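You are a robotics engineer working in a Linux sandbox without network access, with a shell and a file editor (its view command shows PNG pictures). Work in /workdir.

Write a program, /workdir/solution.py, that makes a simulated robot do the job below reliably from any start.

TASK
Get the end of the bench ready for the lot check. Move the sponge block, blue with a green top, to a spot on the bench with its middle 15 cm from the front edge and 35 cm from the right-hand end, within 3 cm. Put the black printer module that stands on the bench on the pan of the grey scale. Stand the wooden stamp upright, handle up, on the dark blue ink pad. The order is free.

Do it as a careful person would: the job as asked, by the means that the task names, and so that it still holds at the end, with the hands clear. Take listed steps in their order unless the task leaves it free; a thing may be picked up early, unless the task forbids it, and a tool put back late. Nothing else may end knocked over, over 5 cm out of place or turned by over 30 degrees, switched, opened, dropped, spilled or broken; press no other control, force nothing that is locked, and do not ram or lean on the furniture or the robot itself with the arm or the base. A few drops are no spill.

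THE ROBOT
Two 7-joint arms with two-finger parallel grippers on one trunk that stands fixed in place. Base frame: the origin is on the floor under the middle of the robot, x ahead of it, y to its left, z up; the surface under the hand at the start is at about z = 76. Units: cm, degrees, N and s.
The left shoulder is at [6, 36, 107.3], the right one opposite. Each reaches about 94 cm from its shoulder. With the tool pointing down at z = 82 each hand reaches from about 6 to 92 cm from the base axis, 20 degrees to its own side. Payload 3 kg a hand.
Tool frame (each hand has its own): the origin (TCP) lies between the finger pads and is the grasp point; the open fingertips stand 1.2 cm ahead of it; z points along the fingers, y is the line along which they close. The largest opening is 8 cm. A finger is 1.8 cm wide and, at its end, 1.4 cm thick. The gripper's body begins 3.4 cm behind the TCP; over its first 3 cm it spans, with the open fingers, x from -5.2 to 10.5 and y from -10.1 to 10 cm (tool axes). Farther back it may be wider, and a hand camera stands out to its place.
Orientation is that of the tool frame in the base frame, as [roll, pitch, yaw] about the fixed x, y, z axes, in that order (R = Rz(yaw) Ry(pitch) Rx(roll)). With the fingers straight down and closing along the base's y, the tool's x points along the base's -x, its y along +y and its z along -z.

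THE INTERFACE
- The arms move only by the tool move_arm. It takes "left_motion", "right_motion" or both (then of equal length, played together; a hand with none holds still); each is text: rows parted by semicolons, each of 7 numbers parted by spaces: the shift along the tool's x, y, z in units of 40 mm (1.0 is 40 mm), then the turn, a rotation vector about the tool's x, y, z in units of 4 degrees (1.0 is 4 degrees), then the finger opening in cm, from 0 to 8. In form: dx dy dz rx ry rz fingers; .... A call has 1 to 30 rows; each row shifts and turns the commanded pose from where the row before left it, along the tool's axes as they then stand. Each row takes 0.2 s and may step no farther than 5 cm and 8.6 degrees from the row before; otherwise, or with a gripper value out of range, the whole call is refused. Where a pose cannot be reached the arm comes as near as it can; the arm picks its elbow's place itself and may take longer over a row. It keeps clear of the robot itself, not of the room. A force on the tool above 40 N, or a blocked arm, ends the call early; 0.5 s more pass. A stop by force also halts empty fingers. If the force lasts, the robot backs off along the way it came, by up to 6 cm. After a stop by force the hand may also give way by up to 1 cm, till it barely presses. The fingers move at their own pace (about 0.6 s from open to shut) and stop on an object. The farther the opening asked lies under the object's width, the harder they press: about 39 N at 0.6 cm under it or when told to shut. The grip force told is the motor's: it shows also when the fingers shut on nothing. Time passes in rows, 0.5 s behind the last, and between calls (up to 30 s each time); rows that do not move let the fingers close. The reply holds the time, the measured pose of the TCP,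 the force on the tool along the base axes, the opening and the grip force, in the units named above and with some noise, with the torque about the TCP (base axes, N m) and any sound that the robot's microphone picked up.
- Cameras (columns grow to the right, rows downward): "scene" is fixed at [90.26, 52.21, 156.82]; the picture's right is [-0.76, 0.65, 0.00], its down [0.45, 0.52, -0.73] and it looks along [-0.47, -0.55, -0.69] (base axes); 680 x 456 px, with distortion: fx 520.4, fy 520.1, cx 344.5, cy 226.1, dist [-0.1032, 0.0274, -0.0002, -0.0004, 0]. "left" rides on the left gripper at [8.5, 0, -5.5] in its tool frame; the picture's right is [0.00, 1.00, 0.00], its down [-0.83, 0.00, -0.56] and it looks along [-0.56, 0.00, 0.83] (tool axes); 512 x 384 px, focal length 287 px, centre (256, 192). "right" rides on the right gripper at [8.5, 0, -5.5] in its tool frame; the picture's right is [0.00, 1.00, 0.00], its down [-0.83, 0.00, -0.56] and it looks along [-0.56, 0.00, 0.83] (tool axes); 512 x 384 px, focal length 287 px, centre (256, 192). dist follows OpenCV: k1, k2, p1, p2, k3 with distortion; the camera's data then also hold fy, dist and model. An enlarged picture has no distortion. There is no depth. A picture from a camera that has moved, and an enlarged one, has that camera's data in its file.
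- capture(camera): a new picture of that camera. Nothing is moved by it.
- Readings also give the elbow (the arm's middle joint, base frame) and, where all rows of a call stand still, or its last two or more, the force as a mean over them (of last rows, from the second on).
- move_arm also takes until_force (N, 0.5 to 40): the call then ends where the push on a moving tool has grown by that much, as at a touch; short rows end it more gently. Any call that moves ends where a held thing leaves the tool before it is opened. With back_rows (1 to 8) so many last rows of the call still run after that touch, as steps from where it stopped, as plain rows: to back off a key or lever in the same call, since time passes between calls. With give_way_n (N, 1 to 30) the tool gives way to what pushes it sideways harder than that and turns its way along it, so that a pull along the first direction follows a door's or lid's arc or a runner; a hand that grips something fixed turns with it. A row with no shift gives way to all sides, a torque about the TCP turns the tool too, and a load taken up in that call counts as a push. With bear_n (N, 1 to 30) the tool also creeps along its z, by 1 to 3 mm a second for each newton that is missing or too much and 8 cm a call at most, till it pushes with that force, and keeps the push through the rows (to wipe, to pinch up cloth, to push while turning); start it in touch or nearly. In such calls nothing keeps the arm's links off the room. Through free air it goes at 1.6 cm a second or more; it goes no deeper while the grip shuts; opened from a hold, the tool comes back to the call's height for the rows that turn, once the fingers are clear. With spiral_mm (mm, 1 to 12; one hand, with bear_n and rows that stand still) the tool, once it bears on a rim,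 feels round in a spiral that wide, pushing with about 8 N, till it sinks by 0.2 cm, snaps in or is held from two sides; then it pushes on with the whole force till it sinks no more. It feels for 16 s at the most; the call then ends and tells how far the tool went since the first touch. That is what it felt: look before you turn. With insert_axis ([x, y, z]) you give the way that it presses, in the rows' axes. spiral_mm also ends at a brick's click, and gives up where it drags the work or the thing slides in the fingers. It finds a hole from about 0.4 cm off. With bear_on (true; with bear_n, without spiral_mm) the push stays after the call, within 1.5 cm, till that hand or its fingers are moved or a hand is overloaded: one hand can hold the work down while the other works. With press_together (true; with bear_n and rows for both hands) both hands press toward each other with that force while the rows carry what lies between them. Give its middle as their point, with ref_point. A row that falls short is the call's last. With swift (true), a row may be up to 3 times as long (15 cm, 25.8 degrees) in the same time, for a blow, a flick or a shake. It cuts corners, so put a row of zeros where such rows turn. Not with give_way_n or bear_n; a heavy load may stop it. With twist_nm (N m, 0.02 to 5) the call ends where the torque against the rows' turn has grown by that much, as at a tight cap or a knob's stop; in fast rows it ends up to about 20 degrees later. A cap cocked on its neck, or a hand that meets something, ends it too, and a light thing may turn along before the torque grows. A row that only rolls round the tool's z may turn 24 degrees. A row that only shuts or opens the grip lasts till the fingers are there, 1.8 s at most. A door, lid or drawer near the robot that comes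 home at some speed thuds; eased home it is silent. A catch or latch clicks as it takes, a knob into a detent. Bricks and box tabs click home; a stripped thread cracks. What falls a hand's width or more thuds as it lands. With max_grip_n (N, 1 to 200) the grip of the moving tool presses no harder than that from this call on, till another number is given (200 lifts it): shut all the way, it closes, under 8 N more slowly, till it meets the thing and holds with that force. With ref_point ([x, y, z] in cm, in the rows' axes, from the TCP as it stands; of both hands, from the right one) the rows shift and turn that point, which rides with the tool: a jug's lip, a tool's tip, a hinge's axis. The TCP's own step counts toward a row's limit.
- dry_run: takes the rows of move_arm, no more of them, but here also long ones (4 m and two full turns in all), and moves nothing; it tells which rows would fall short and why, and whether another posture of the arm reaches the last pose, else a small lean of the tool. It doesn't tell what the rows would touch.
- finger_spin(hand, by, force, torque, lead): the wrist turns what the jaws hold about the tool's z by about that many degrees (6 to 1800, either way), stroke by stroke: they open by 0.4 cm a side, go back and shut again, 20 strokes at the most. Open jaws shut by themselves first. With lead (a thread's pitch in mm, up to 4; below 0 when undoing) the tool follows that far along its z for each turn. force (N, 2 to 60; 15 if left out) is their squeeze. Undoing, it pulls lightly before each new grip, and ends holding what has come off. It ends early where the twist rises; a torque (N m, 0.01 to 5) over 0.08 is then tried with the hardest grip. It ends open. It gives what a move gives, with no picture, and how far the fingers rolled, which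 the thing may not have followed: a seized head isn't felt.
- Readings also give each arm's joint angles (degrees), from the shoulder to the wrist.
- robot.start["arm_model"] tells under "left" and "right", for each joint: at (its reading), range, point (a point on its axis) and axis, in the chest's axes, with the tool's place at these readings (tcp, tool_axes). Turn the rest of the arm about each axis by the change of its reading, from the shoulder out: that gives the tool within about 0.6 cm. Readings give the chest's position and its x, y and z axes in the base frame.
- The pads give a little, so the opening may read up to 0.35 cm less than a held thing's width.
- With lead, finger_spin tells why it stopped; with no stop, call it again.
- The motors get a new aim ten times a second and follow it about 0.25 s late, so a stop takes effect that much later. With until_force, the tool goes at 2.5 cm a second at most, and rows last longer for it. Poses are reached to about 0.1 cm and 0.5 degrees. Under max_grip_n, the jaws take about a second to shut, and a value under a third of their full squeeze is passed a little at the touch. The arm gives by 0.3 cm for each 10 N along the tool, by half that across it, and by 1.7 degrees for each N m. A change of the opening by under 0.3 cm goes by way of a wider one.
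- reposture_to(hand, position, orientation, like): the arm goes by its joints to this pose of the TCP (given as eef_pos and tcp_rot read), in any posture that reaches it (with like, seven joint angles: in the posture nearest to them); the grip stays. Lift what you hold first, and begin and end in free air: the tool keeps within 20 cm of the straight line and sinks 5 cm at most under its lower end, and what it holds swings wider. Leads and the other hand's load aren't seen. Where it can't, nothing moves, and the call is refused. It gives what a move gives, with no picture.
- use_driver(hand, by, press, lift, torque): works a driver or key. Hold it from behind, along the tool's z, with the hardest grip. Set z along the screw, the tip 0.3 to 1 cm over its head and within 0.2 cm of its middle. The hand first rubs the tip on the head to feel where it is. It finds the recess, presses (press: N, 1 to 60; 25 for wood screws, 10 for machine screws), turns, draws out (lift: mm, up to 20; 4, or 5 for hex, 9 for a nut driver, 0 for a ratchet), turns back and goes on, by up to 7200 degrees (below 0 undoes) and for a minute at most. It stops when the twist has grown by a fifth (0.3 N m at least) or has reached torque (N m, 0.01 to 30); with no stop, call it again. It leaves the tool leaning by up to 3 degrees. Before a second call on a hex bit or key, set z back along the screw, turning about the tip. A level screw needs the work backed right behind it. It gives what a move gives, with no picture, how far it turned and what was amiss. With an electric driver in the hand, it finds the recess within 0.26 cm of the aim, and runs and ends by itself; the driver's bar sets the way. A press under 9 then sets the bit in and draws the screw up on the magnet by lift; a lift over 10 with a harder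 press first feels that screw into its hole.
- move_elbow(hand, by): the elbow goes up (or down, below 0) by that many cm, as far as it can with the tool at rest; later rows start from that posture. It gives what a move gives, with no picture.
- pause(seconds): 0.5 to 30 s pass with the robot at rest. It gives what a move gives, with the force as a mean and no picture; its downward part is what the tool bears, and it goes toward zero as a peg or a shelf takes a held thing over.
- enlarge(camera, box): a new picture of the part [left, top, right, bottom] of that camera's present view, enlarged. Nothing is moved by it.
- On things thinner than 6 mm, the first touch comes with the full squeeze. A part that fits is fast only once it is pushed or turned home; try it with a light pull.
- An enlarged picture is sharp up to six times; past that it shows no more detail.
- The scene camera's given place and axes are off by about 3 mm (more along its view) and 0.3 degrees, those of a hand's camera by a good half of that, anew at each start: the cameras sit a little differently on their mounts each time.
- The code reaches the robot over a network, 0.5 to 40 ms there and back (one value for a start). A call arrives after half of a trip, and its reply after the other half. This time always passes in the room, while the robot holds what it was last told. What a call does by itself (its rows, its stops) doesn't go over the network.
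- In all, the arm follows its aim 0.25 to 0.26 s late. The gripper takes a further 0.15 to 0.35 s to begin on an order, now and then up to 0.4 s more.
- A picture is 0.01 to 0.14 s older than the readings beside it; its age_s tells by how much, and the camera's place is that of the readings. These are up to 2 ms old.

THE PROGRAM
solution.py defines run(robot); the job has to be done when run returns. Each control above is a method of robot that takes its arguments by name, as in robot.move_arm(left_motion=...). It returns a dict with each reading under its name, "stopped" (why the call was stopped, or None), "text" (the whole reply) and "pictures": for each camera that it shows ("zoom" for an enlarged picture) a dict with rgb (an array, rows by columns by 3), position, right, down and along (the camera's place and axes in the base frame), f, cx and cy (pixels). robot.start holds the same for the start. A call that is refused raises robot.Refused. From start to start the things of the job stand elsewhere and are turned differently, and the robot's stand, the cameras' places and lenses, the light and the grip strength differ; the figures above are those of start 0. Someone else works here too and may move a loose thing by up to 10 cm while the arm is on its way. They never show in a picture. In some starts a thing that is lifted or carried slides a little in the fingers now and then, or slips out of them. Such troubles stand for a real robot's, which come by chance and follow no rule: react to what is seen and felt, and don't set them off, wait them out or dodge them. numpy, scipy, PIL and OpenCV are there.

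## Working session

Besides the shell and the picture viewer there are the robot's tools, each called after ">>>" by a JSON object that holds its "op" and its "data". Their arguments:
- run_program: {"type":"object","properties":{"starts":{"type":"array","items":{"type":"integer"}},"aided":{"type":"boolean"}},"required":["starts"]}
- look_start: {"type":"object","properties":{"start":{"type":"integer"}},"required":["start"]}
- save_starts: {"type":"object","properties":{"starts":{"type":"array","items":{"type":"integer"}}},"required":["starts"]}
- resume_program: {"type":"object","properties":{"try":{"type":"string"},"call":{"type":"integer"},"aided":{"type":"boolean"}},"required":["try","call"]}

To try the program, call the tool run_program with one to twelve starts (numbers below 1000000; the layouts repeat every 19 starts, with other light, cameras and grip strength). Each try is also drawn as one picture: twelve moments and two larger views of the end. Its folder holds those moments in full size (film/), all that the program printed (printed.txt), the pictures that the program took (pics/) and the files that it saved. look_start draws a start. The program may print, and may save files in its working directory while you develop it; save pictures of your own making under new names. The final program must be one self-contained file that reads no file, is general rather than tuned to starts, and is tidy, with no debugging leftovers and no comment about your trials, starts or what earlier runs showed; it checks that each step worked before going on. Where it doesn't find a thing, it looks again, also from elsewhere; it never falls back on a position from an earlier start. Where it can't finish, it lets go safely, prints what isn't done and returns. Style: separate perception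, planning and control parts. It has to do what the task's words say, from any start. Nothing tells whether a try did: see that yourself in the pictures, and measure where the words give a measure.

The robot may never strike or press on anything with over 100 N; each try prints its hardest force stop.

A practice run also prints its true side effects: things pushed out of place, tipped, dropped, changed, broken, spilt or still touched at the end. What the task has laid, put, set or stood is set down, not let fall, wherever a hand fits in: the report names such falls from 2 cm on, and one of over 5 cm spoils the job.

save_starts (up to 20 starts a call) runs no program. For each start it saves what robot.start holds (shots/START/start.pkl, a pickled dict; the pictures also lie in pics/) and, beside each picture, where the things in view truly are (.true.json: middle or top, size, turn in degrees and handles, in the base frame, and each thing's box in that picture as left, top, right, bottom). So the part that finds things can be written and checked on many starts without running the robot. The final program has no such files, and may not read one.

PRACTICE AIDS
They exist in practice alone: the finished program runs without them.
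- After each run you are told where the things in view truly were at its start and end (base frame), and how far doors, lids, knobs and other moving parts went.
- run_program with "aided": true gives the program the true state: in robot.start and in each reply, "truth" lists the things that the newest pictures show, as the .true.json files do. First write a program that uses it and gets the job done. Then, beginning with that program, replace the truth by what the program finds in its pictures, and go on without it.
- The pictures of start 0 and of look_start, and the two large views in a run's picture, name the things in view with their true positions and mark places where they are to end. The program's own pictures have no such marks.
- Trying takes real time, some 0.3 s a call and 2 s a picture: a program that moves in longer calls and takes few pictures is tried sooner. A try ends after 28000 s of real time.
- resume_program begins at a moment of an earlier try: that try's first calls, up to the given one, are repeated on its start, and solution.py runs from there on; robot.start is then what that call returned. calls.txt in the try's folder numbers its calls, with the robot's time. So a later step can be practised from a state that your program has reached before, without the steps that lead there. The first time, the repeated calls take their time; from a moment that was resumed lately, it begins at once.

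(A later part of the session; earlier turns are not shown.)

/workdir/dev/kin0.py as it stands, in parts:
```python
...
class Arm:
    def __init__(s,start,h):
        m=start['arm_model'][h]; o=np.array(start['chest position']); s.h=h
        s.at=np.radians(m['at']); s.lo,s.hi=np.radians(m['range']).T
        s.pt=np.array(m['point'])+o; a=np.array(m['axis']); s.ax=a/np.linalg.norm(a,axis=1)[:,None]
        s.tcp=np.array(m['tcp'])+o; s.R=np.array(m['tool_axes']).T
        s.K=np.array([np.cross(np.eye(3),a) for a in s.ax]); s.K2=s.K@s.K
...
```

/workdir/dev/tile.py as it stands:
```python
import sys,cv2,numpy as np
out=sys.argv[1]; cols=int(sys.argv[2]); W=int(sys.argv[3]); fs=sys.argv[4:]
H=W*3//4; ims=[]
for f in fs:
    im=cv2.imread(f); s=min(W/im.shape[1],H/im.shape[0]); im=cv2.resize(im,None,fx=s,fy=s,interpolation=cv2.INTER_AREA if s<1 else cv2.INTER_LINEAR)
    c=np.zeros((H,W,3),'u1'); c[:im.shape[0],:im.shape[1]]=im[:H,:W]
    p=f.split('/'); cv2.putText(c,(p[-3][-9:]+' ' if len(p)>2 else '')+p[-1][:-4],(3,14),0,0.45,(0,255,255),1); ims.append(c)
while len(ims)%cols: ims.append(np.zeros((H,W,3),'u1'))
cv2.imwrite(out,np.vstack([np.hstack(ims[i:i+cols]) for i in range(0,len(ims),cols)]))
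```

```bash
mkdir -p /workdir/src; cd /workdir/src; cat > 0_head.py <<'E'
"""Get the end of the bench ready for the lot check.

The sponge goes to a measured spot on the bench, the printer module on the pan of the
scale, and the stamp upright on the ink pad. The program works in rounds: survey the bench
with the hand cameras, pick a step that is not done, plan it, carry it out, survey again.

Parts: shapes and geometry, perception, planning, control, the job.
Lengths are in cm, angles in degrees (joint angles in radians), poses are 4 x 4 matrices.
"""
from dataclasses import dataclass, field
from itertools import product

import cv2
import numpy as np
from scipy.optimize import minimize
from scipy.spatial.transform import Rotation

BENCH_Z = 76.0
SPONGE_SPOT = (15.0, 35.0)  # from the front edge, from the right-hand end
HANDS = ("left", "right")


class Setback(Exception):
    """A step did not go as planned; the bench has to be looked at afresh."""


# ======================================================================================
# Geometry
# ======================================================================================

def shift(x=0.0, y=0.0, z=0.0):
    pose = np.eye(4)
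    pose[:3, 3] = x, y, z
    return pose


def turn(axis, degrees):
    pose = np.eye(4)
    pose[:3, :3] = Rotation.from_euler(axis, degrees, degrees=True).as_matrix()
    return pose


def transform(pose, points):
    return np.asarray(points, float) @ np.swapaxes(pose[..., :3, :3], -1, -2) + pose[..., None, :3, 3]


def point_of(pose, point):
    return pose[:3, :3] @ np.asarray(point, float) + pose[:3, 3]


def rotation_between(a, b):
    """The turn, in base axes, that takes pose a to pose b."""
    return Rotation.from_matrix(b[..., :3, :3] @ np.swapaxes(a[..., :3, :3], -1, -2))


def distance(a, b):
    return np.linalg.norm(a[..., :3, 3] - b[..., :3, 3], axis=-1)


def bearing(vector):
    return np.degrees(np.arctan2(vector[..., 1], vector[..., 0]))


def lean(pose):
    """How far a thing's own z axis is from the vertical."""
    return np.degrees(np.arccos(np.clip(pose[2, 2], -1, 1)))


def wrap(degrees, period=360.0):
    return (degrees + period / 2) % period - period / 2


def tool_pose(position, heading=0.0, tilt=0.0):
    """Fingers down, then tilted towards the heading; they close level, across the heading."""
    return shift(*position) @ turn("z", heading) @ turn("y", 180.0 - tilt)


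def box_corners(low, high):
    return np.array(list(product(*zip(low, high))), float)


def box_edges(low, high, spacing=2.0):
    """Points along the twelve edges of a box."""
    ticks = [np.linspace(a, b, int(np.ceil((b - a) / spacing)) + 1) for a, b in zip(low, high)]
    grid = np.array(list(product(*ticks)))
    return grid[(np.isclose(grid, low) | np.isclose(grid, high)).sum(axis=1) >= 2]
E
cat > 1_shapes.py <<'E'


# ======================================================================================
# Shapes. A thing's origin is the middle of its foot, x along its long side, z up.
# ======================================================================================

@dataclass(frozen=True)
class Block:
    """A box with rounded edges."""
    low: tuple
    high: tuple
    radius: float = 0.0

    def depth(self, points):
        """Signed distance of points, given in the block's frame."""
        low, high = np.array(self.low), np.array(self.high)
        out = np.abs(points - (low + high) / 2) - (high - low) / 2 + self.radius
        return np.linalg.norm(np.maximum(out, 0), axis=-1) + np.minimum(out.max(axis=-1), 0) - self.radius


def slab(length, width, bottom, top, radius=0.0):
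    return Block((-length / 2, -width / 2, bottom), (length / 2, width / 2, top), radius)


SOLIDS = {
    "sponge": [slab(9.0, 6.0, 0, 3.2)],
    "module": [slab(7.1, 6.0, 0, 3.2)],
    "stamp": [slab(6.2, 3.2, 0, 2.0), slab(3.1, 3.1, 2.0, 7.8, 1.5)],
    "pad": [slab(10.0, 7.0, 0, 1.2)],
    "scale": [slab(22.0, 17.0, 0, 1.8)],
    "brush": [slab(10.5, 2.1, 0, 2.1)],
    "bottle": [slab(10.5, 5.8, -3.0, 12.5, 2.4), slab(8.0, 5.0, 8.5, 15.5, 2.2), slab(4.4, 4.0, 10.0, 24.0, 1.8),
               Block((-5.9, -1.5, 19.6), (4.1, 1.5, 27.1), 0.5)],
}
KNOB_HEIGHT = 6.1
KNOB_WIDTH = 3.1
PAN_CENTRE = (1.8, 0.0, 1.8)  # x points away from the display
PAD_CENTRE = (0.0, 0.0, 1.2)

# Parts of the bench's own frame, measured from its front right corner: post, shelf.
BENCH_FRAME = [Block((66.5, 18.5, -5), (71.5, 23.5, 120)), Block((78, 15, 45), (125, 300, 57))]


def size_of(name):
    return np.ptp(outline(name), axis=0)


def outline(name):
    return np.vstack([box_edges(block.low, block.high) for block in SOLIDS[name]])


def gripper_blocks(opening):
    """The gripper in its tool frame: finger pads, finger stems, body, casing, camera."""
    blocks = []
    for side in (-1, 1):
        for half, reach, back, front in ((0.9, 1.4, -1.0, 1.2), (1.05, 2.5, -3.4, -2.2)):
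            inner, outer = sorted((side * opening / 2, side * (opening / 2 + reach)))
            blocks.append(Block((-half, inner, back), (half, outer, front)))
    return blocks + [Block((-2.7, -10.1, -14.0), (2.7, 10.1, -3.4)), Block((-5.2, -1.7, -8.6), (-2.7, 1.7, -4.6)),
                     Block((7.6, -1.4, -8.4), (11.0, 1.4, -5.0))]


@dataclass
class Scene:
    """What is known of the bench: its front right corner and the poses of the things on it."""
    corner: np.ndarray = None
    things: dict = field(default_factory=dict)

    def obstacles(self, ignore=()):
        found = [(pose, block) for name, pose in self.things.items() if name not in ignore for block in SOLIDS[name]]
        if self.corner is not None:
            found += [(self.corner, block) for block in BENCH_FRAME]
        return found

    def goal(self, name):
        """Where the middle of a thing's foot has to end, with the turn of what it rests on."""
        if name == "sponge":
            return self.corner @ shift(*SPONGE_SPOT)
        if name == "module":
            return self.things["scale"] @ shift(*PAN_CENTRE)
        return self.things["pad"] @ shift(*PAD_CENTRE)
E
cat > 3_plan.py <<'E'


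# ======================================================================================
# Planning
# ======================================================================================

SUPPORT = {"sponge": None, "module": "scale", "stamp": "pad"}
OPENING = {"sponge": 8.0, "module": 8.0, "stamp": 6.0}
HOVER = 10.0         # how far behind the grasp the hand stops to look
CARRY_HEIGHT = 4.0   # of a carried thing's foot over the bench, where the way is free
MIN_GAP = 0.7        # least distance of the arm from anything
GOOD_GAP = 2.5


class Arm:
    """Kinematics of one arm, for many postures at once. It follows a path as the robot does,
    by the least change of its joints."""
    TURN_WEIGHT = 30.0

    def __init__(self, start, hand):
        model = start["arm_model"][hand]
        chest = shift(*start["chest position"])
        chest[:3, :3] = np.array(start["chest axes"]).T
        self.hand = hand
        self.side = 1.0 if hand == "left" else -1.0
        self.zero = np.radians(model["at"])
        self.low, self.high = np.radians(model["range"]).T
        self.points = transform(chest, model["point"])
        self.axes = np.array(model["axis"]) @ chest[:3, :3].T
        self.axes /= np.linalg.norm(self.axes, axis=1, keepdims=True)
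        self.cross = np.array([np.cross(np.eye(3), axis) for axis in self.axes])
        tool = shift(*model["tcp"])
        tool[:3, :3] = np.array(model["tool_axes"]).T
        self.tool = chest @ tool
        self.roll_sign = -np.sign(self.axes[6] @ self.tool[:3, 2])

    def forward(self, joints):
        """Tool poses, and a point on each joint's axis with its direction."""
        change = joints - self.zero
        sin, cos = np.sin(change)[..., None, None], np.cos(change)[..., None, None]
        turns = np.eye(3) + sin * self.cross + (1 - cos) * (self.cross @ self.cross)
        rot, offset = np.eye(3)[None], np.zeros((len(joints), 3))
        points, axes = np.empty((2, len(joints), 7, 3))
        for i in range(7):
            points[:, i], axes[:, i] = rot @ self.points[i] + offset, rot @ self.axes[i]
            rot = rot @ turns[:, i]
            offset = points[:, i] - rot @ self.points[i]
        moved = np.tile(np.eye(4), (len(joints), 1, 1))
        moved[:, :3, :3], moved[:, :3, 3] = rot, offset
        return moved @ self.tool, points, axes

    def solve(self, joints, target, rounds):
        """Move the joints towards the target poses; also tell how far they stay short."""
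        for step in range(rounds + 1):
            pose, points, axes = self.forward(joints)
            error = np.hstack([target[:, :3, 3] - pose[:, :3, 3],
                               self.TURN_WEIGHT * rotation_between(pose, target).as_rotvec()])
            miss = np.linalg.norm(error, axis=1)
            if step == rounds or miss.max() < 0.02:
                return joints, miss
            rates = np.concatenate([np.cross(axes, pose[:, None, :3, 3] - points), self.TURN_WEIGHT * axes], axis=2)
            change = (rates @ np.linalg.solve(np.swapaxes(rates, 1, 2) @ rates + np.eye(6), error[..., None]))[..., 0]
            change *= 0.25 / np.maximum(np.abs(change).max(axis=1, keepdims=True), 0.25)
            joints = np.clip(joints + change, self.low + 0.05, self.high - 0.05)

    def line(self, joints, start, end, fractions):
        """Poses along straight lines. The tool turns about the vertical whichever way round
        suits the last joint, so a carried thing stays upright."""
        whole = rotation_between(start, end)
        quat = whole.as_quat()
        twist = 2 * np.arctan2(quat[:, 2], quat[:, 3])
        swing = (Rotation.from_rotvec(np.outer(-twist, (0, 0, 1))) * whole).as_rotvec()
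        sweep = np.radians(bearing(end[:, :3, 3] - self.points[0]) - bearing(start[:, :3, 3] - self.points[0]))
        ideal = sweep + self.roll_sign * ((self.low[6] + self.high[6]) / 2 - joints[:, 6])
        twist = ideal + wrap(twist - ideal, 2 * np.pi)
        for part in fractions:
            pose = start + part * (end - start)
            spin = Rotation.from_rotvec(np.outer(part * twist, (0, 0, 1))) * Rotation.from_rotvec(part * swing)
            pose[:, :3, :3] = spin.as_matrix() @ start[:, :3, :3]
            yield pose

    def reach(self, joints, targets):
        """The postures that straight moves to the targets end in, and which of them get there."""
        joints = np.broadcast_to(joints, (len(targets), 7))
        for pose in self.line(joints, self.forward(joints)[0], targets, np.linspace(0.1, 1, 10)):
            joints, _ = self.solve(joints, pose, 3)
        joints, miss = self.solve(joints, targets, 12)
        return joints, miss < 0.1

    def links(self, joints):
        """Tool poses, and balls (centres, radii) that cover the wrist, forearm and elbow."""
        pose, points, axes = self.forward(joints)
        elbow, wrist, inward = points[:, 3], points[:, 4], -self.side * axes[:, 5]
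        back = (elbow - wrist) / np.linalg.norm(elbow - wrist, axis=1, keepdims=True)
        balls = [(pose[:, :3, 3] - behind * pose[:, :3, 2], 4.7) for behind in (13, 17, 21, 25)]
        balls += [(wrist + along * back + across * inward, radius) for along, across, radius in
                  ((0, 0, 6.0), (0, 7, 6.0), (11, 8, 5.0), (21, 3, 6.5), (30, 0, 6.5), (39, 0, 8.0))]
        return pose, np.stack([centre for centre, _ in balls], axis=1), np.array([radius for _, radius in balls])

    def strain(self, joints):
        """A cost for postures near a joint's end, with a stretched or low elbow."""
        room = np.degrees(np.minimum(joints - self.low, self.high - joints))
        stretched = np.maximum(45 - np.degrees(joints[:, 3]), 0) / 18
        low_elbow = np.maximum(BENCH_Z + 30 - self.forward(joints)[1][:, 3, 2], 0) / 15
        return (np.maximum(1 - room / 20, 0) ** 2).sum(axis=1) * 2 + stretched ** 2 + low_elbow


def gap_to(points, radii, obstacles):
    """Least distance of each set of balls from the obstacles; far ones count as 2 GOOD_GAP."""
    gap = np.full(len(points), 2 * GOOD_GAP)
    for pose, block in obstacles:
        middle = point_of(pose, np.add(block.low, block.high) / 2)
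        span = np.linalg.norm(np.subtract(block.high, block.low)) / 2 + 2 * GOOD_GAP
        near = (((points - middle) ** 2).sum(axis=2) < (span + radii) ** 2).any(axis=1)
        if near.any():
            depth = block.depth((points[near] - pose[:3, 3]) @ pose[:3, :3]) - radii
            gap[near] = np.minimum(gap[near], depth.min(axis=1))
    return gap


def arm_gap(arm, joints, opening, obstacles):
    """Least distance of the arm from the obstacles and the bench; the fingers may come lower."""
    pose, centres, radii = arm.links(joints)
    edges = np.vstack([box_edges(block.low, block.high) for block in gripper_blocks(opening)])
    points = np.concatenate([transform(pose, edges), centres], axis=1)
    leeway = np.r_[np.where(edges[:, 2] > -1.5, GOOD_GAP - 0.5, 0), -radii]
    over_bench = (points[..., 2] - BENCH_Z + leeway).min(axis=1)
    return np.minimum(gap_to(points, np.r_[np.zeros(len(edges)), radii], obstacles), over_bench)


def gap_cost(gap):
    return np.where(gap < MIN_GAP, np.inf, 2 * np.maximum(GOOD_GAP - gap, 0) ** 2)


@dataclass
class Load:
    """A thing in the fingers, with its pose in the tool frame."""
    name: str
    pose: np.ndarray


@dataclass
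class Path:
    poses: list   # one for each row
    joints: np.ndarray  # the posture at its end


class Router:
    """Finds paths for one arm that are in reach and keep clear of the scene."""

    def __init__(self, arm, scene, opening, load=None, ignore=()):
        self.arm, self.opening, self.load = arm, opening, load
        self.obstacles = scene.obstacles(ignore=(*ignore, load.name) if load else ignore)

    def gaps(self, joints):
        gap = arm_gap(self.arm, joints, self.opening, self.obstacles)
        if self.load:
            points = transform(self.arm.forward(joints)[0] @ self.load.pose, outline(self.load.name))
            gap = np.minimum(gap, gap_to(points, np.zeros(points.shape[1]), self.obstacles))
        return gap

    def along(self, joints, waypoints, step=3.0, margin=2.0):
        """The path through the waypoints, easing in and out of each, or None if it will not do.
        It may come as near to things as its ends are."""
        postures, poses = [joints], []
        start = self.arm.forward(joints[None])[0]
        for end in waypoints:
            end, here = end[None], postures[-1][None]
            probe = np.concatenate([start, *self.arm.line(here, start, end, np.linspace(0.125, 1, 8))])
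            angle = np.degrees(rotation_between(probe[:-1], probe[1:]).magnitude().sum())
            count = int(max(distance(start, end)[0] / step, angle / min(2.5 * step, 7.0))) + 1
            speeds = np.minimum(np.minimum(np.arange(1, count + 3), np.arange(count + 2, 0, -1)), 3)
            for pose in self.arm.line(here, start, end, np.cumsum(speeds) / speeds.sum()):
                posture, miss = self.arm.solve(postures[-1][None], pose, 12)
                if miss[0] > 0.15:
                    return None
                postures.append(posture[0])
                poses.append(pose[0])
            start = end
        gaps = self.gaps(np.array(postures))
        allowed = np.full(len(gaps), margin)
        for index, pose in ((0, poses[0]), (-1, poses[-1])):
            away = distance(np.array([poses[0], *poses]), pose)
            allowed = np.minimum(allowed, min(gaps[index], margin) - 0.25 + 0.1 * np.maximum(away - 4, 0))
        return Path(poses, postures[-1]) if (gaps >= allowed).all() and gaps[-1] >= MIN_GAP else None

    def free_move(self, joints, end):
        """A path for the empty hand: straight, over the top, or by way of the open middle."""
        start = self.arm.forward(joints[None])[0][0]
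        options = [[]]
        for height in (BENCH_Z + 22, BENCH_Z + 36):
            up, over = (shift(z=max(height - pose[2, 3], 0)) @ pose for pose in (start, end))
            options += [[over], [up], [up, over]]
            for part, x in product((0.5, 1.0, 0.0), (58, 46)):
                hub = next(self.arm.line(joints[None], start[None], end[None], [part]))[0]
                hub[:3, 3] = x, min(start[1, 3], end[1, 3], key=abs), height
                options += [[hub], [up, hub, over]]
        return self.first(joints, options, end)

    def carry(self, joints, end):
        """A path for a held thing: as low as the way allows, round a tall thing or else over it."""
        start = self.arm.forward(joints[None])[0][0]
        course = end[:3, 3] - start[:3, 3]
        across = np.cross(course, (0, 0, 1)) / max(np.linalg.norm(course), 1e-6)
        options = [[]]
        for rise in (0, 2, 4, 7, 12):
            ends = [shift(z=rise) @ start, shift(z=rise) @ end] if rise else []
            options.append(ends)
            for aside, part in product((7, -7, 14, -14), (0.5, 0.0, 1.0)):
                via = next(self.arm.line(joints[None], start[None], end[None], [part]))[0]
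                via[:3, 3] = start[:3, 3] + course / 2 + aside * across + (0, 0, rise)
                options.append([*ends[:1], via, *ends[1:]])
        return self.first(joints, options[1:], end, step=2.0)

    def first(self, joints, options, end, step=3.0):
        paths = (self.along(joints, [*option, end], step) for option in options)
        return next((path for path in paths if path), None)


def grasps_for(name, pose):
    """Tool poses that take hold of a thing as it lies, each with a cost."""
    if name == "stamp":
        centre = point_of(pose, (0, 0, KNOB_HEIGHT))
        tilts = np.arange(-75, 76, 7.5)
        if lean(pose) < 30:
            headings = [(heading, 0.0) for heading in range(0, 360, 10)]
        else:
            headings = [(bearing(pose[:3, 2]) + flip, 0.0) for flip in (0, 180)]
    else:
        size = size_of(name)
        centre = point_of(pose, (0, 0, size[2] / 2)) + (0, 0, 0.3)
        tilts = np.arange(-45, 46, 15)
        headings = [(bearing(pose[:3, axis]) + flip, 4.0 * (size[axis] > 6.5)) for axis in range(3)
                    for flip in (-90, 90) if abs(pose[2, axis]) < 0.5 and size[axis] < 7.3]
    centre[2] = max(centre[2], BENCH_Z + 1.8)
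    tools = [tool_pose(centre, heading, tilt) for heading, _ in headings for tilt in tilts]
    return np.array(tools), np.array([cost + (tilt / 35) ** 2 for _, cost in headings for tilt in tilts])


def raised(tool, load):
    """The tool pose lifted so that what it holds is at carrying height."""
    foot = transform(tool @ load.pose, outline(load.name))[:, 2].min()
    return shift(z=max(BENCH_Z + CARRY_HEIGHT - foot, 1.5)) @ tool


def backed_off(tool, by=HOVER):
    return tool @ shift(z=-by)


@dataclass
class Transfer:
    """One hand takes a thing at one tool pose and sets it down at a pose of the thing."""
    hand: str
    name: str
    grasp: np.ndarray
    rest: np.ndarray
    final: bool


def rests_at(scene, name, spot):
    """Upright poses of a thing at a spot, each with a cost; the stamp should lie along its pad."""
    yaws = np.arange(0, 360, 15)
    poses = np.array([spot @ turn("z", yaw) for yaw in yaws])
    points = transform(poses, outline(name))
    gap = gap_to(points, np.zeros(points.shape[1]), scene.obstacles(ignore=(name, SUPPORT[name])))
    return poses, gap_cost(gap) + (name == "stamp") * (wrap(yaws, 180) / 50) ** 2


def rank_set_downs(arm, scene, name, postures, grips, rests, rest_costs):
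    """Costs [grip, rest] of setting a thing down, for grips given as its pose in the tool frame."""
    tools = (rests[None] @ np.linalg.inv(grips)[:, None]).reshape(-1, 4, 4)
    starts = np.repeat(postures, len(rests), axis=0)
    joints, reached = arm.reach(starts, tools)
    costs = np.full(len(tools), np.inf)
    if reached.any():
        joints, starts = joints[reached], starts[reached]
        gap = arm_gap(arm, joints, OPENING[name], scene.obstacles(ignore=(name, SUPPORT[name])))
        costs[reached] = gap_cost(gap) + arm.strain(joints) + 0.3 * np.abs(joints - starts)[:, 4:].sum(axis=1)
    return costs.reshape(len(grips), len(rests)) + rest_costs


def set_down_works(arm, scene, joints, load, rest):
    """Can the held thing be carried to its rest, lowered there and left?"""
    tool = rest @ np.linalg.inv(load.pose)
    opening, ignore = OPENING[load.name], (load.name, SUPPORT[load.name])
    path = Router(arm, scene, opening, load).carry(joints, raised(tool, load))
    path = path and Router(arm, scene, opening, load, ignore).along(path.joints, [tool])
    return path and Router(arm, scene, opening, ignore=ignore).along(path.joints, [backed_off(tool)])


def transfer_works(arm, scene, joints, name, grasp, rest):
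    """Run the whole transfer through the arm's model."""
    opening, load = OPENING[name], Load(name, np.linalg.inv(grasp) @ scene.things[name])
    near = Router(arm, scene, opening, ignore=(name,))
    path = Router(arm, scene, opening).free_move(joints, backed_off(grasp))
    path = path and near.along(path.joints, [grasp])
    path = path and near.along(path.joints, [raised(grasp, load)])
    return path and set_down_works(arm, scene, path.joints, load, rest)


def plan_transfer(arms, postures, scene, name, spot, final=True):
    """The best way for one hand to bring a thing upright to a spot, or None."""
    pose = scene.things[name]
    grasps, grasp_costs = grasps_for(name, pose)
    rests, rest_costs = rests_at(scene, name, spot)
    options = []
    for hand, arm in arms.items():
        joints, reached = arm.reach(postures[hand], grasps)
        costs = grasp_costs + arm.strain(joints) + 0.1 * np.abs(joints - postures[hand])[:, 4:].sum(axis=1)
        costs += gap_cost(arm_gap(arm, joints, OPENING[name], scene.obstacles(ignore=(name,))))
        best = [i for i in np.argsort(costs) if reached[i] and np.isfinite(costs[i])]
        best = best[:30] + best[30::6]
        if best:
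            total = costs[best, None] + rank_set_downs(arm, scene, name, joints[best],
                                                       np.linalg.inv(grasps[best]) @ pose, rests, rest_costs)
            options += [(row[j], hand, i, j) for i, row in zip(best, total) for j in np.argsort(row)[:2]
                        if np.isfinite(row[j])]
    for _, hand, i, j in sorted(options)[:24]:
        if transfer_works(arms[hand], scene, postures[hand], name, grasps[i], rests[j]):
            return Transfer(hand, name, grasps[i], rests[j], final)
    return None


def plan_set_down(arm, joints, scene, load, spot):
    """The best upright rest at a spot for a thing that is already held, or None."""
    rests, rest_costs = rests_at(scene, load.name, spot)
    costs = rank_set_downs(arm, scene, load.name, joints[None], load.pose[None], rests, rest_costs)[0]
    for j in np.argsort(costs)[:5]:
        if np.isfinite(costs[j]) and set_down_works(arm, scene, joints, load, rests[j]):
            return rests[j]
    return None


def relay_spots(scene, name):
    """Free spots on the bench that both hands reach, the roomiest first."""
    spots = np.array([(x, y, BENCH_Z) for x in range(42, 67, 4) for y in range(-12, 13, 4)], float)
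    room = np.full(len(spots), 14.0)
    for pose, block in scene.obstacles(ignore=(name,)):
        room = np.minimum(room, block.depth((spots - pose[:3, 3]) @ pose[:3, :3]))
    room = np.minimum(room, transform(np.linalg.inv(scene.corner), spots)[:, :2].min(axis=1))
    here = scene.things[name][:3, 3]
    order = np.argsort(0.1 * np.linalg.norm(spots - here, axis=1) - room)
    return [shift(*spots[i]) for i in order if room[i] > 7 and np.linalg.norm(spots[i] - here) > 5][:3]


def plan_step(arms, postures, scene, name):
    """Straight to the goal if one hand can do it, or else to a spot from where either can."""
    plan = plan_transfer(arms, postures, scene, name, scene.goal(name))
    for spot in [] if plan else relay_spots(scene, name):
        plan = plan or plan_transfer(arms, postures, scene, name, spot, final=False)
    return plan
E
cd ..; cat > dev/lib.py <<'E'
import pickle, json, glob, sys, time, numpy as np
src=''.join(open(f).read() for f in sorted(glob.glob('/workdir/src/[0-9]_*.py')))
exec(compile(src,'solution','exec'),globals())
NAMES={'sponge':'sponge','tested printer module':'module','rubber stamp':'stamp','ink pad':'pad','kitchen scale':'scale','spray bottle':'bottle','anti-static brush':'brush'}
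E
cat > dev/truthscene.py <<'E'
NAMES={'sponge':'sponge','tested printer module':'module','rubber stamp':'stamp','ink pad':'pad','kitchen scale':'scale','spray bottle':'bottle','anti-static brush':'brush'}
def truth_into(scene,things):
    for t in things:
        n=NAMES.get(t['name'])
        if t['name']=='packing end': scene.corner=shift(t['top'][0]-37,t['top'][1]-60,76)
        if not n: continue
        c=t['centre']
        if n=='sponge':
            k=np.array(t['corners']); e=[k[1]-k[0],k[2]-k[1]]; e=max(e,key=lambda v:np.linalg.norm(v[:2]))
            scene.things[n]=shift(c[0],c[1],c[2]-1.6)@turn('z',bearing(e))
        else:
            yaw=t['yaw']+(90 if n=='scale' else 0)
            scene.things[n]=shift(c[0],c[1],t['foot_top_z'][0])@turn('z',yaw)@shift(0.35 if n=='bottle' else 0)
    return scene
E
cat >> dev/lib.py <<'E'
exec(open('/workdir/dev/truthscene.py').read())
def load_start(s):
    st=pickle.load(open(f'/workdir/shots/{s}/start.pkl','rb')); sc=Scene()
    for cam in ['scene','left','right']: truth_into(sc,json.load(open(f'/workdir/shots/{s}/pics/000_{cam}.true.json'))['things'])
    if 'bottle' not in sc.things: sc.things['bottle']=sc.corner@shift(64,62)@turn('z',-110)@shift(.35)
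    return st,sc
E
cat > dev/tplan.py <<'E'
from lib import *
for s in [int(x) for x in sys.argv[1:]] or range(19):
    st,sc=load_start(s); arms={h:Arm(st,h) for h in HANDS}
    post={h:a.reach(np.radians([0,0,0,110,0,70,0]),tool_pose((50,a.side*25,115))[None])[0][0] for h,a in arms.items()}
    for n in ['module','sponge','stamp']:
        t=time.time(); p=plan_step(arms,post,sc,n)
        if p:
            g=p.grasp; pl=p.rest@np.linalg.inv(sc.things[n])@g
            a=arms[p.hand]; q=a.reach(post[p.hand],g[None])[0]
            print(s,n,p.hand,p.final,'tilt %.0f head %.0f -> %.0f'%(180-lean(g),bearing(g[:3,1])-90,bearing(pl[:3,1])-90),'gap %.1f'%arm_gap(a,q,OPENING[n],sc.obstacles((n,)))[0],np.degrees(q[0]).round(),'%.1fs'%(time.time()-t))
            sc.things[n]=p.rest
        else: print(s,n,'NO PLAN','%.1fs'%(time.time()-t))
E
cd dev; python3 tplan.py
```

```text
0 module right True tilt 0 head 28 -> -45 gap 2.7 [ 33.  28.  20. 133. -25.  22.  46.] 0.4s
0 sponge left True tilt 0 head -34 -> -90 gap 2.7 [  8.  17.   3. 154.  -5.   9. -17.] 0.2s
0 stamp right True tilt 8 head -20 -> -84 gap 4.1 [ 9. 51.  6. 77. -1. 58. 34.] 1.3s
1 module right True tilt 0 head -39 -> -90 gap 2.7 [ 28.  32.  16. 126. -20.  25.  99.] 0.4s
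1 sponge left True tilt 0 head -267 -> 30 gap 2.7 [ 7. 54. -1. 81.  1. 46. 97.] 0.1s
1 stamp right True tilt 8 head 10 -> 40 gap 5.0 [13. 72.  7. 41. -9. 59.  9.] 0.9s
2 module right True tilt 0 head -6 -> -60 gap 2.7 [ 44.  56.  21.  79. -23.  49.  78.] 0.5s
2 sponge left True tilt 0 head 6 -> -30 gap 2.7 [ 11.  27.   7. 132.  -9.  21.  32.] 0.2s
2 stamp left True tilt 22 head -50 -> -68 gap 5.0 [ 14.  72.  18.  48.  -7.  41. -29.] 1.2s
3 module right True tilt 0 head 70 -> 45 gap 2.7 [ 26.  52.  17.  87. -19.  44. -20.] 0.3s
3 sponge left True tilt 0 head 54 -> 15 gap 2.7 [  9.  31.   5. 124.  -6.  25.  72.] 0.2s
3 stamp left True tilt 45 head -20 -> -31 gap 1.6 [ 16.  86.  11.  33. -20.  17.   9.] 0.6s
4 module right True tilt 0 head -224 -> 75 gap 2.7 [ 36.  50.  24.  94. -27.  42. -63.] 0.3s
4 sponge left True tilt 0 head -62 -> -120 gap 2.7 [  8.  33.   7. 122.  -9.  26. -40.] 0.2s
4 stamp right True tilt 22 head 50 -> 65 gap 2.6 [ 14.  63.  18.  67.  -9.  32. -24.] 1.1s
5 module right True tilt 0 head 20 -> -30 gap 2.7 [ 31.  30.  19. 130. -24.  23.  50.] 0.4s
5 sponge left True tilt 0 head -70 -> -90 gap 2.7 [ 16.  35.  12. 118. -14.  28. -32.] 0.2s
5 stamp left True tilt 23 head -20 -> -95 gap 5.0 [ 19.  77.  10.  38. -14.  43.   8.] 1.1s
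6 module right True tilt 0 head 18 -> -30 gap 2.7 [ 37.  47.  20.  96. -22.  40.  50.] 0.3s
6 sponge left True tilt 0 head 61 -> 15 gap 2.7 [ 7. 44.  2. 99. -2. 37. 70.] 0.2s
6 stamp right True tilt 23 head 20 -> 61 gap 4.8 [ 17.  77.  10.  38. -13.  43.   5.] 0.8s
7 module right True tilt 0 head -260 -> 45 gap 2.7 [ 42.  50.  24.  94. -28.  43. -20.] 0.3s
7 sponge left True tilt 0 head 35 -> -30 gap 2.7 [  2.  34.   2. 119.  -2.  27.  40.] 0.1s
7 stamp right True tilt 15 head -30 -> 62 gap 2.9 [ 20.  71.   3.  45. -17.  56.  60.] 0.9s
8 module right True tilt 0 head -257 -> 75 gap 2.7 [ 37.  71.  21.  51. -23.  62. -47.] 0.2s
8 sponge left True tilt 0 head 57 -> -15 gap 2.7 [ -0.  25.   2. 137.  -3.  18.  62.] 0.2s
8 stamp right True tilt 8 head 20 -> -260 gap 5.0 [ 20.  70.  11.  46. -12.  58.   9.] 1.4s
9 module right True tilt 0 head 11 -> -30 gap 2.7 [ 43.  56.  21.  80. -23.  48.  59.] 0.4s
9 sponge left True tilt 0 head -260 -> 30 gap 2.4 [ -7.  30.  -3. 126.   3.  24.  87.] 0.2s
9 stamp left True tilt 0 head -20 -> -56 gap 5.0 [ 19.  52.  12.  78. -12.  51.  14.] 2.0s
10 module right True tilt 0 head -16 -> -60 gap 2.7 [ 35.  36.  20. 118. -24.  30.  88.] 0.4s
10 sponge right True tilt 0 head -254 -> -255 gap 2.7 [ 39.  61.  23.  71. -26.  53. -39.] 0.2s
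10 stamp right True tilt 8 head 20 -> -39 gap 5.0 [ 18.  72.  10.  42. -11.  59.   6.] 1.4s
11 module right True tilt 0 head -252 -> 60 gap 2.7 [ 32.  48.  21.  96. -24.  41. -44.] 0.4s
11 sponge left True tilt 0 head -10 -> -90 gap 2.7 [ -3.  20.  -1. 146.   1.  14. -14.] 0.2s
11 stamp right True tilt 0 head 10 -> 78 gap 2.8 [15. 57.  9. 67. -9. 56. 15.] 1.5s
12 module right True tilt 0 head 49 -> 0 gap 2.7 [ 38.  55.  21.  83. -23.  47.  17.] 0.3s
12 sponge left True tilt 0 head -18 -> -75 gap 2.7 [  0.  28.   2. 131.  -2.  21. -14.] 0.2s
12 stamp left True tilt 60 head -160 -> -106 gap 1.9 [ 21.  80.  -1.  39. -77.  35. -82.] 0.7s
13 module left True tilt 15 head -113 -> -60 gap 2.5 [  15.   18.  -11.  147.   43.   26. -150.] 0.5s
13 sponge right True tilt 0 head 90 -> 90 gap 2.7 [ 37.  57.  22.  78. -24.  49. -24.] 0.2s
13 stamp right True tilt 8 head 10 -> 75 gap 2.5 [ 15.  66.   8.  52. -10.  54.  13.] 1.2s
14 module right True tilt 0 head -257 -> 60 gap 1.5 [ 38.  66.  22.  61. -24.  57. -42.] 0.3s
14 sponge left True tilt 0 head 14 -> -30 gap 2.7 [  6.  39.   4. 110.  -5.  32.  29.] 0.2s
14 stamp left True tilt 23 head -20 -> 10 gap 5.0 [ 19.  74.  10.  45. -15.  40.  10.] 1.3s
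15 module right True tilt 0 head 12 -> -45 gap 2.7 [ 37.  39.  21. 112. -25.  33.  63.] 0.4s
15 sponge left True tilt 0 head 47 -> -0 gap 2.7 [ 5. 47.  2. 94. -2. 39. 55.] 0.2s
15 stamp left True tilt 0 head -20 -> -25 gap 3.5 [ 25.  66.  13.  53. -13.  63.  16.] 1.8s
16 module right True tilt 0 head 7 -> -30 gap 2.7 [ 22.  26.  13. 136. -18.  19.  44.] 0.4s
16 sponge left True tilt 0 head 57 -> -0 gap 2.7 [  7.  35.   4. 117.  -5.  28.  72.] 0.2s
16 stamp left True tilt 22 head 60 -> -8 gap 2.1 [ 22.  67.  -0.  52. -26.  61.  95.] 0.9s
17 module right True tilt 0 head 42 -> -15 gap 2.7 [ 35.  39.  20. 113. -24.  32.  31.] 0.5s
17 sponge left True tilt 0 head -8 -> -60 gap 2.7 [  2.  20.   2. 147.  -3.  13.  -1.] 0.2s
17 stamp right True tilt 8 head 20 -> -255 gap 3.7 [ 15.  35.  12. 107.  -9.  46.  12.] 2.2s
18 module right True tilt 0 head 24 -> 0 gap 2.7 [ 30.  54.  16.  82. -18.  46.  28.] 0.4s
18 sponge left True tilt 0 head -69 -> -120 gap 2.7 [ -1.  34.   3. 118.  -4.  28. -64.] 0.2s
18 stamp left True tilt 30 head -20 -> -88 gap 4.9 [ 19.  74.  10.  47. -18.  30.  13.] 1.1s
```

```bash
cd /workdir/src; cat > 4_control.py <<'E'


# ======================================================================================
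# Control
# ======================================================================================

GRIP_FORCE = {"sponge": 12.0, "module": 25.0, "stamp": 25.0}
TOUCH_FORCE = 3.0
ROWS_PER_CALL = 30


class Hand:
    """Drives one arm and its gripper, and keeps their last readings."""

    def __init__(self, robot, name):
        self.robot, self.name = robot, name
        self.arm = Arm(robot.start, name)
        self.fingers = 8.0
        self.read(robot.start)

    def read(self, reply):
        self.pose = shift(*reply[f"{self.name}_eef_pos"]) @ turn("xyz", reply[f"{self.name}_tcp_rot"])
        self.joints = np.radians(reply[f"{self.name}_joint angles"])
        self.width = reply[f"{self.name}_gripper_width"]
        return reply["stopped"]

    def rows(self, poses):
        rows, before = [], self.pose
        for pose in poses:
            step = np.linalg.inv(before) @ pose
            spin = Rotation.from_matrix(step[:3, :3]).as_rotvec(degrees=True)
            rows.append(" ".join(f"{value:.4f}" for value in (*step[:3, 3] / 4, *spin / 4, self.fingers)))
            before = pose
        return rows

    def run(self, poses, **options):
        """Go through the poses, one row each, and settle; returns why it stopped early, if it did."""
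        rows = self.rows([*poses, poses[-1], poses[-1]])
        for first in range(0, len(rows), ROWS_PER_CALL):
            motion = {f"{self.name}_motion": "; ".join(rows[first:first + ROWS_PER_CALL])}
            stopped = self.read(self.robot.move_arm(**motion, **options))
            if stopped:
                return stopped
        return None

    def follow(self, path, **options):
        if path is None:
            raise Setback(f"no clear path for the {self.name} hand")
        stopped = self.run(path.poses, **options)
        if stopped:
            raise Setback(stopped)
        if distance(self.pose, path.poses[-1]) > 0.7:
            raise Setback(f"the {self.name} hand fell short of its aim")

    def slide(self, offset, step, **options):
        """Shift straight by an offset in base axes, in steps of at most the given length."""
        count = int(np.linalg.norm(offset) / step) + 1
        return self.run([shift(*np.multiply(offset, (i + 1) / count)) @ self.pose for i in range(count)], **options)

    def set_fingers(self, opening, **options):
        self.fingers = opening
        self.run([self.pose] * 5, **options)

    def lower_to_touch(self, expected, extra):
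        """Go down until the load touches, slowly from just before it should; True if it did."""
        if expected > 1.2 and self.slide((0, 0, 1.0 - expected), 0.25, until_force=TOUCH_FORCE):
            return True
        return bool(self.slide((0, 0, -min(expected, 1.0) - extra), 0.1, until_force=TOUCH_FORCE))

    def look(self):
        return View(self.robot.capture(camera=self.name)["pictures"][self.name], self.pose, self.width)
E
cat > 5_job.py <<'E'


# ======================================================================================
# The job
# ======================================================================================

STEPS = {"module": "the printer module is not on the pan of the scale",
         "sponge": "the sponge is not at its spot",
         "stamp": "the stamp does not stand on the ink pad"}
TOLERANCE = {"module": 3.0, "sponge": 1.8, "stamp": 1.8}
MAX_ROUNDS = 14
VIEWPOINTS = [((40, 22, 120), 0, -34), ((56, 22, 118), 0, 0)]
PARKING = (30, 56, 115), 30, 0


def mirrored(hand, position, heading, tilt):
    side = hand.arm.side
    return tool_pose(np.multiply(position, (1, side, 1)), side * heading, tilt)


class Job:
    def __init__(self, robot):
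        self.robot = robot
        self.hands = {name: Hand(robot, name) for name in HANDS}
        self.scene = Scene()

    def go(self, hand, pose):
        hand.follow(Router(hand.arm, self.scene, hand.fingers).free_move(hand.joints, pose))

    def park(self, hand):
        self.go(hand, mirrored(hand, *PARKING))

    def survey(self, order):
        views = []
        for hand in order:
            hand.fingers = 8.0
            for viewpoint in VIEWPOINTS[::-1]:
                self.go(hand, mirrored(hand, *viewpoint))
                views.append(hand.look())
            self.park(hand)
        self.scene = read_scene(views)

    def is_done(self, name):
        pose = self.scene.things[name]
        return lean(pose) < 10 and np.linalg.norm((pose - self.scene.goal(name))[:2, 3]) < TOLERANCE[name]

    def transfer(self, plan):
        hand, name = self.hands[plan.hand], plan.name
        opening = hand.fingers = OPENING[name]
        ignore = (name, SUPPORT[name])
        self.go(hand, backed_off(plan.grasp))
        seen = locate([hand.look()], name, self.scene.things[name])
        if distance(seen, self.scene.things[name]) > 1.5:
            self.scene.things[name] = seen
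            raise Setback("moved")
        grasp = seen @ np.linalg.inv(self.scene.things[name]) @ plan.grasp
        self.scene.things[name] = seen
        near = Router(hand.arm, self.scene, opening, ignore=(name,))
        hand.follow(near.along(hand.joints, [backed_off(grasp, 7), grasp], step=1.0), until_force=4)
        hand.look()
        hand.set_fingers(0.0, max_grip_n=GRIP_FORCE[name])
        print(name, "width", hand.width)
        load = Load(name, np.linalg.inv(hand.pose) @ seen)
        hand.follow(near.along(hand.joints, [raised(hand.pose, load)], step=1.0))
        hand.look()
        tool = plan.rest @ np.linalg.inv(load.pose)
        hand.follow(Router(hand.arm, self.scene, opening, load).carry(hand.joints, raised(tool, load)))
        hand.look()
        print(name, "width", hand.width)
        touched = hand.lower_to_touch(hand.pose[2, 3] - tool[2, 3], 1.0)
        print(name, "touched", touched, hand.pose[2, 3] - tool[2, 3])
        hand.set_fingers(opening)
        self.scene.things[name] = plan.rest
        hand.follow(Router(hand.arm, self.scene, opening, ignore=ignore).along(hand.joints, [backed_off(hand.pose)], step=1.5))
        hand.look()

    def run(self):
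        order = [self.hands["right"], self.hands["left"]]
        for hand in order:
            hand.slide((0, 0, 115 - hand.pose[2, 3]), 3.0)
        self.park(self.hands["left"])
        for _ in range(MAX_ROUNDS):
            self.survey(order)
            todo = [name for name in STEPS if not self.is_done(name)]
            if not todo:
                return
            arms = {name: hand.arm for name, hand in self.hands.items()}
            postures = {name: hand.joints for name, hand in self.hands.items()}
            plan = plan_step(arms, postures, self.scene, todo[0])
            hand = self.hands[plan.hand]
            order.sort(key=lambda other: other is not hand)
            try:
                self.transfer(plan)
            except Setback as setback:
                print("setback:", plan.name, setback, hand.width)
                hand.look()
                hand.set_fingers(OPENING[plan.name])
                hand.slide(-HOVER * hand.pose[:3, 2], 1.5)
                self.scene.things.pop(plan.name)


def run(robot):
    Job(robot).run()
E
cd ..; cat > dev/aided.py <<'E'

import pickle
LOG={'views':[], 'truth':None}
class Spy:
    def __init__(s,r): s.r=r; s.start=r.start; s.Refused=r.Refused; s.n=0
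    def __getattr__(s,k):
        f=getattr(s.r,k)
        def g(**kw):
            o=f(**kw); s.n+=1
            if o.get('truth'): LOG['truth']=o['truth']
            if k=='move_arm':
                s.t=o['t']
                if o['stopped']: print('  [%d t=%.1f] stopped:'%(s.n,o['t']),o['stopped'],o['left_force'],o['right_force'])
            LOG['n']=s.n
            return o
        return g
class View:
    def __init__(s,pic,tool,width):
        s.truth=LOG['truth']; import inspect; fr=inspect.stack()[2]
        LOG['views'].append(dict(n=LOG['n'],tool=tool,width=width,truth=s.truth,where=fr.function,line=fr.lineno,pic={k:v for k,v in pic.items() if k!='rgb'}))
def read_scene(views):
    sc=Scene()
    for v in views: truth_into(sc,v.truth)
    print('scene',{k:np.round(p[:3,3],1).tolist() for k,p in sc.things.items()})
    return sc
def locate(views,name,guess):
    p=truth_into(Scene(),views[-1].truth).things.get(name)
    if p is None: return shift(10)@guess
    return min((p,p@turn('z',180)),key=lambda q:rotation_between(q,guess).magnitude())
def run(robot):
    try: Job(Spy(robot)).run()
    finally: pickle.dump(LOG['views'],open('views.pkl','wb'))
E
cat src/0_head.py src/1_shapes.py src/3_plan.py src/4_control.py src/5_job.py dev/truthscene.py dev/aided.py > solution.py
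```

```text
(no output)
```

>>> {"op": "run_program", "data": {"starts": [0], "aided": true}}

```text
start 0: the program ran to its end; ended at 193 s after 85 calls; force stops 0; side effects: none; picture: runs/005_start0/film.png
truly, at the start (base frame, cm): sponge middle [45.2, 27.2, 77.6]; packing end top [55.0, 10.0, 76.0], turned -90.0 degrees; tested printer module middle [34.4, 6.0, 77.6], turned -152.0 degrees; kitchen scale pan top [58.8, -35.0, 77.8], turned -90.0 degrees; rubber stamp middle [75.4, -18.1, 79.9], turned -121.0 degrees; ink pad middle [81.9, -9.1, 76.6], turned 175.0 degrees; kitchen scale middle [57.0, -35.0, 76.9], turned -90.0 degrees; kitchen scale tare button middle [48.4, -40.5, 77.9], slid to -0.0 (shut 0.0, open 0.2); lot card middle [63.0, -2.0, 76.0], turned -86.0 degrees; spray bottle trigger middle [83.3, 15.4, 98.5], turned to -0.0 degrees (shut 0.0, open 20.0); spray bottle middle [82.0, 12.0, 89.5], turned -110.0 degrees; anti-static brush middle [67.8, 32.3, 77.0], turned -10.0 degrees
truly, at the end (base frame, cm): sponge middle [33.1, -15.1, 77.6]; packing end top [55.0, 10.0, 76.0], turned -90.0 degrees; tested printer module middle [58.9, -35.0, 79.4], turned 135.0 degrees; kitchen scale pan top [58.8, -35.0, 77.8], turned -90.0 degrees; rubber stamp middle [82.0, -9.1, 81.1], turned 175.0 degrees; ink pad middle [81.9, -9.1, 76.6], turned 175.0 degrees; kitchen scale tare button middle [48.4, -40.5, 77.9], slid to -0.0 (shut 0.0, open 0.2); reject bin middle [53.5, 51.0, 78.7], turned -90.0 degrees
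truly, parts that move: kitchen scale tare button slides from 0 (shut) to 2 (open) mm: -0 at the start, -0 to -0 on the way, -0 at the end; spray bottle trigger turns from 0 (shut) to 20 (open) degrees: -0 at the start, -0 to -0 on the way, -0 at the end
scene {'sponge': [45.2, 27.2, 76.0], 'module': [34.4, 6.0, 76.0], 'stamp': [75.4, -18.1, 76.0], 'pad': [81.9, -9.1, 76.0], 'scale': [57.0, -35.0, 76.0], 'bottle': [81.9, 11.7, 76.0], 'brush': [67.8, 32.3, 76.0]}
module width 5.72
module width 5.72
  [24 t=55.1] stopped: stopped in row 13 (right hand): the force on the tool changed by as much as was asked; the commanded pose now lies on the row's line, as far along as the tool got [-0.1, -0.1, -0.1] [0.4, -1.0, 0.5]
module touched True 0.030000000000001137
scene {'sponge': [45.2, 27.2, 76.0], 'module': [58.9, -35.0, 77.8], 'stamp': [75.4, -18.1, 76.0], 'pad': [81.9, -9.1, 76.0], 'scale': [57.0, -35.0, 76.0], 'bottle': [81.9, 11.7, 76.0], 'brush': [67.8, 32.3, 76.0]}
sponge width 3.55
sponge width 3.36
  [48 t=111.3] stopped: stopped in row 14 (left hand): the force on the tool changed by as much as was asked; the commanded pose now lies on the row's line, as far along as the tool got [0.2, 0.0, 0.9] [-0.1, 0.1, 0.0]
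sponge touched True -0.10999999999999943
scene {'sponge': [33.1, -15.1, 76.0], 'module': [58.9, -35.0, 77.8], 'stamp': [75.4, -18.1, 76.0], 'pad': [81.9, -9.1, 76.0], 'bottle': [81.9, 11.7, 76.0], 'brush': [67.8, 32.3, 76.0], 'scale': [57.0, -35.0, 76.0]}
stamp width 3.03
stamp width 3.03
  [72 t=166.7] stopped: stopped in row 13 (right hand): the force on the tool changed by as much as was asked; the commanded pose now lies on the row's line, as far along as the tool got [-0.4, -0.1, 0.2] [0.2, 0.8, 0.9]
stamp touched True -0.01999999999999602
scene {'sponge': [33.1, -15.1, 76.0], 'module': [58.9, -35.0, 77.8], 'stamp': [82.0, -9.1, 77.2], 'pad': [81.9, -9.1, 76.0], 'scale': [57.0, -35.0, 76.0], 'bottle': [81.9, 11.7, 76.0], 'brush': [67.8, 32.3, 76.0]}
```

```bash
cd /workdir; sed -i 's/"sponge": 12.0/"sponge": 7.0/' src/4_control.py; cat src/0_head.py src/1_shapes.py src/3_plan.py src/4_control.py src/5_job.py dev/truthscene.py dev/aided.py > solution.py; python3 dev/tile.py dev/t.png 6 330 runs/005_start0/pics/0*[a-z].png
```

```text
(no output)
```

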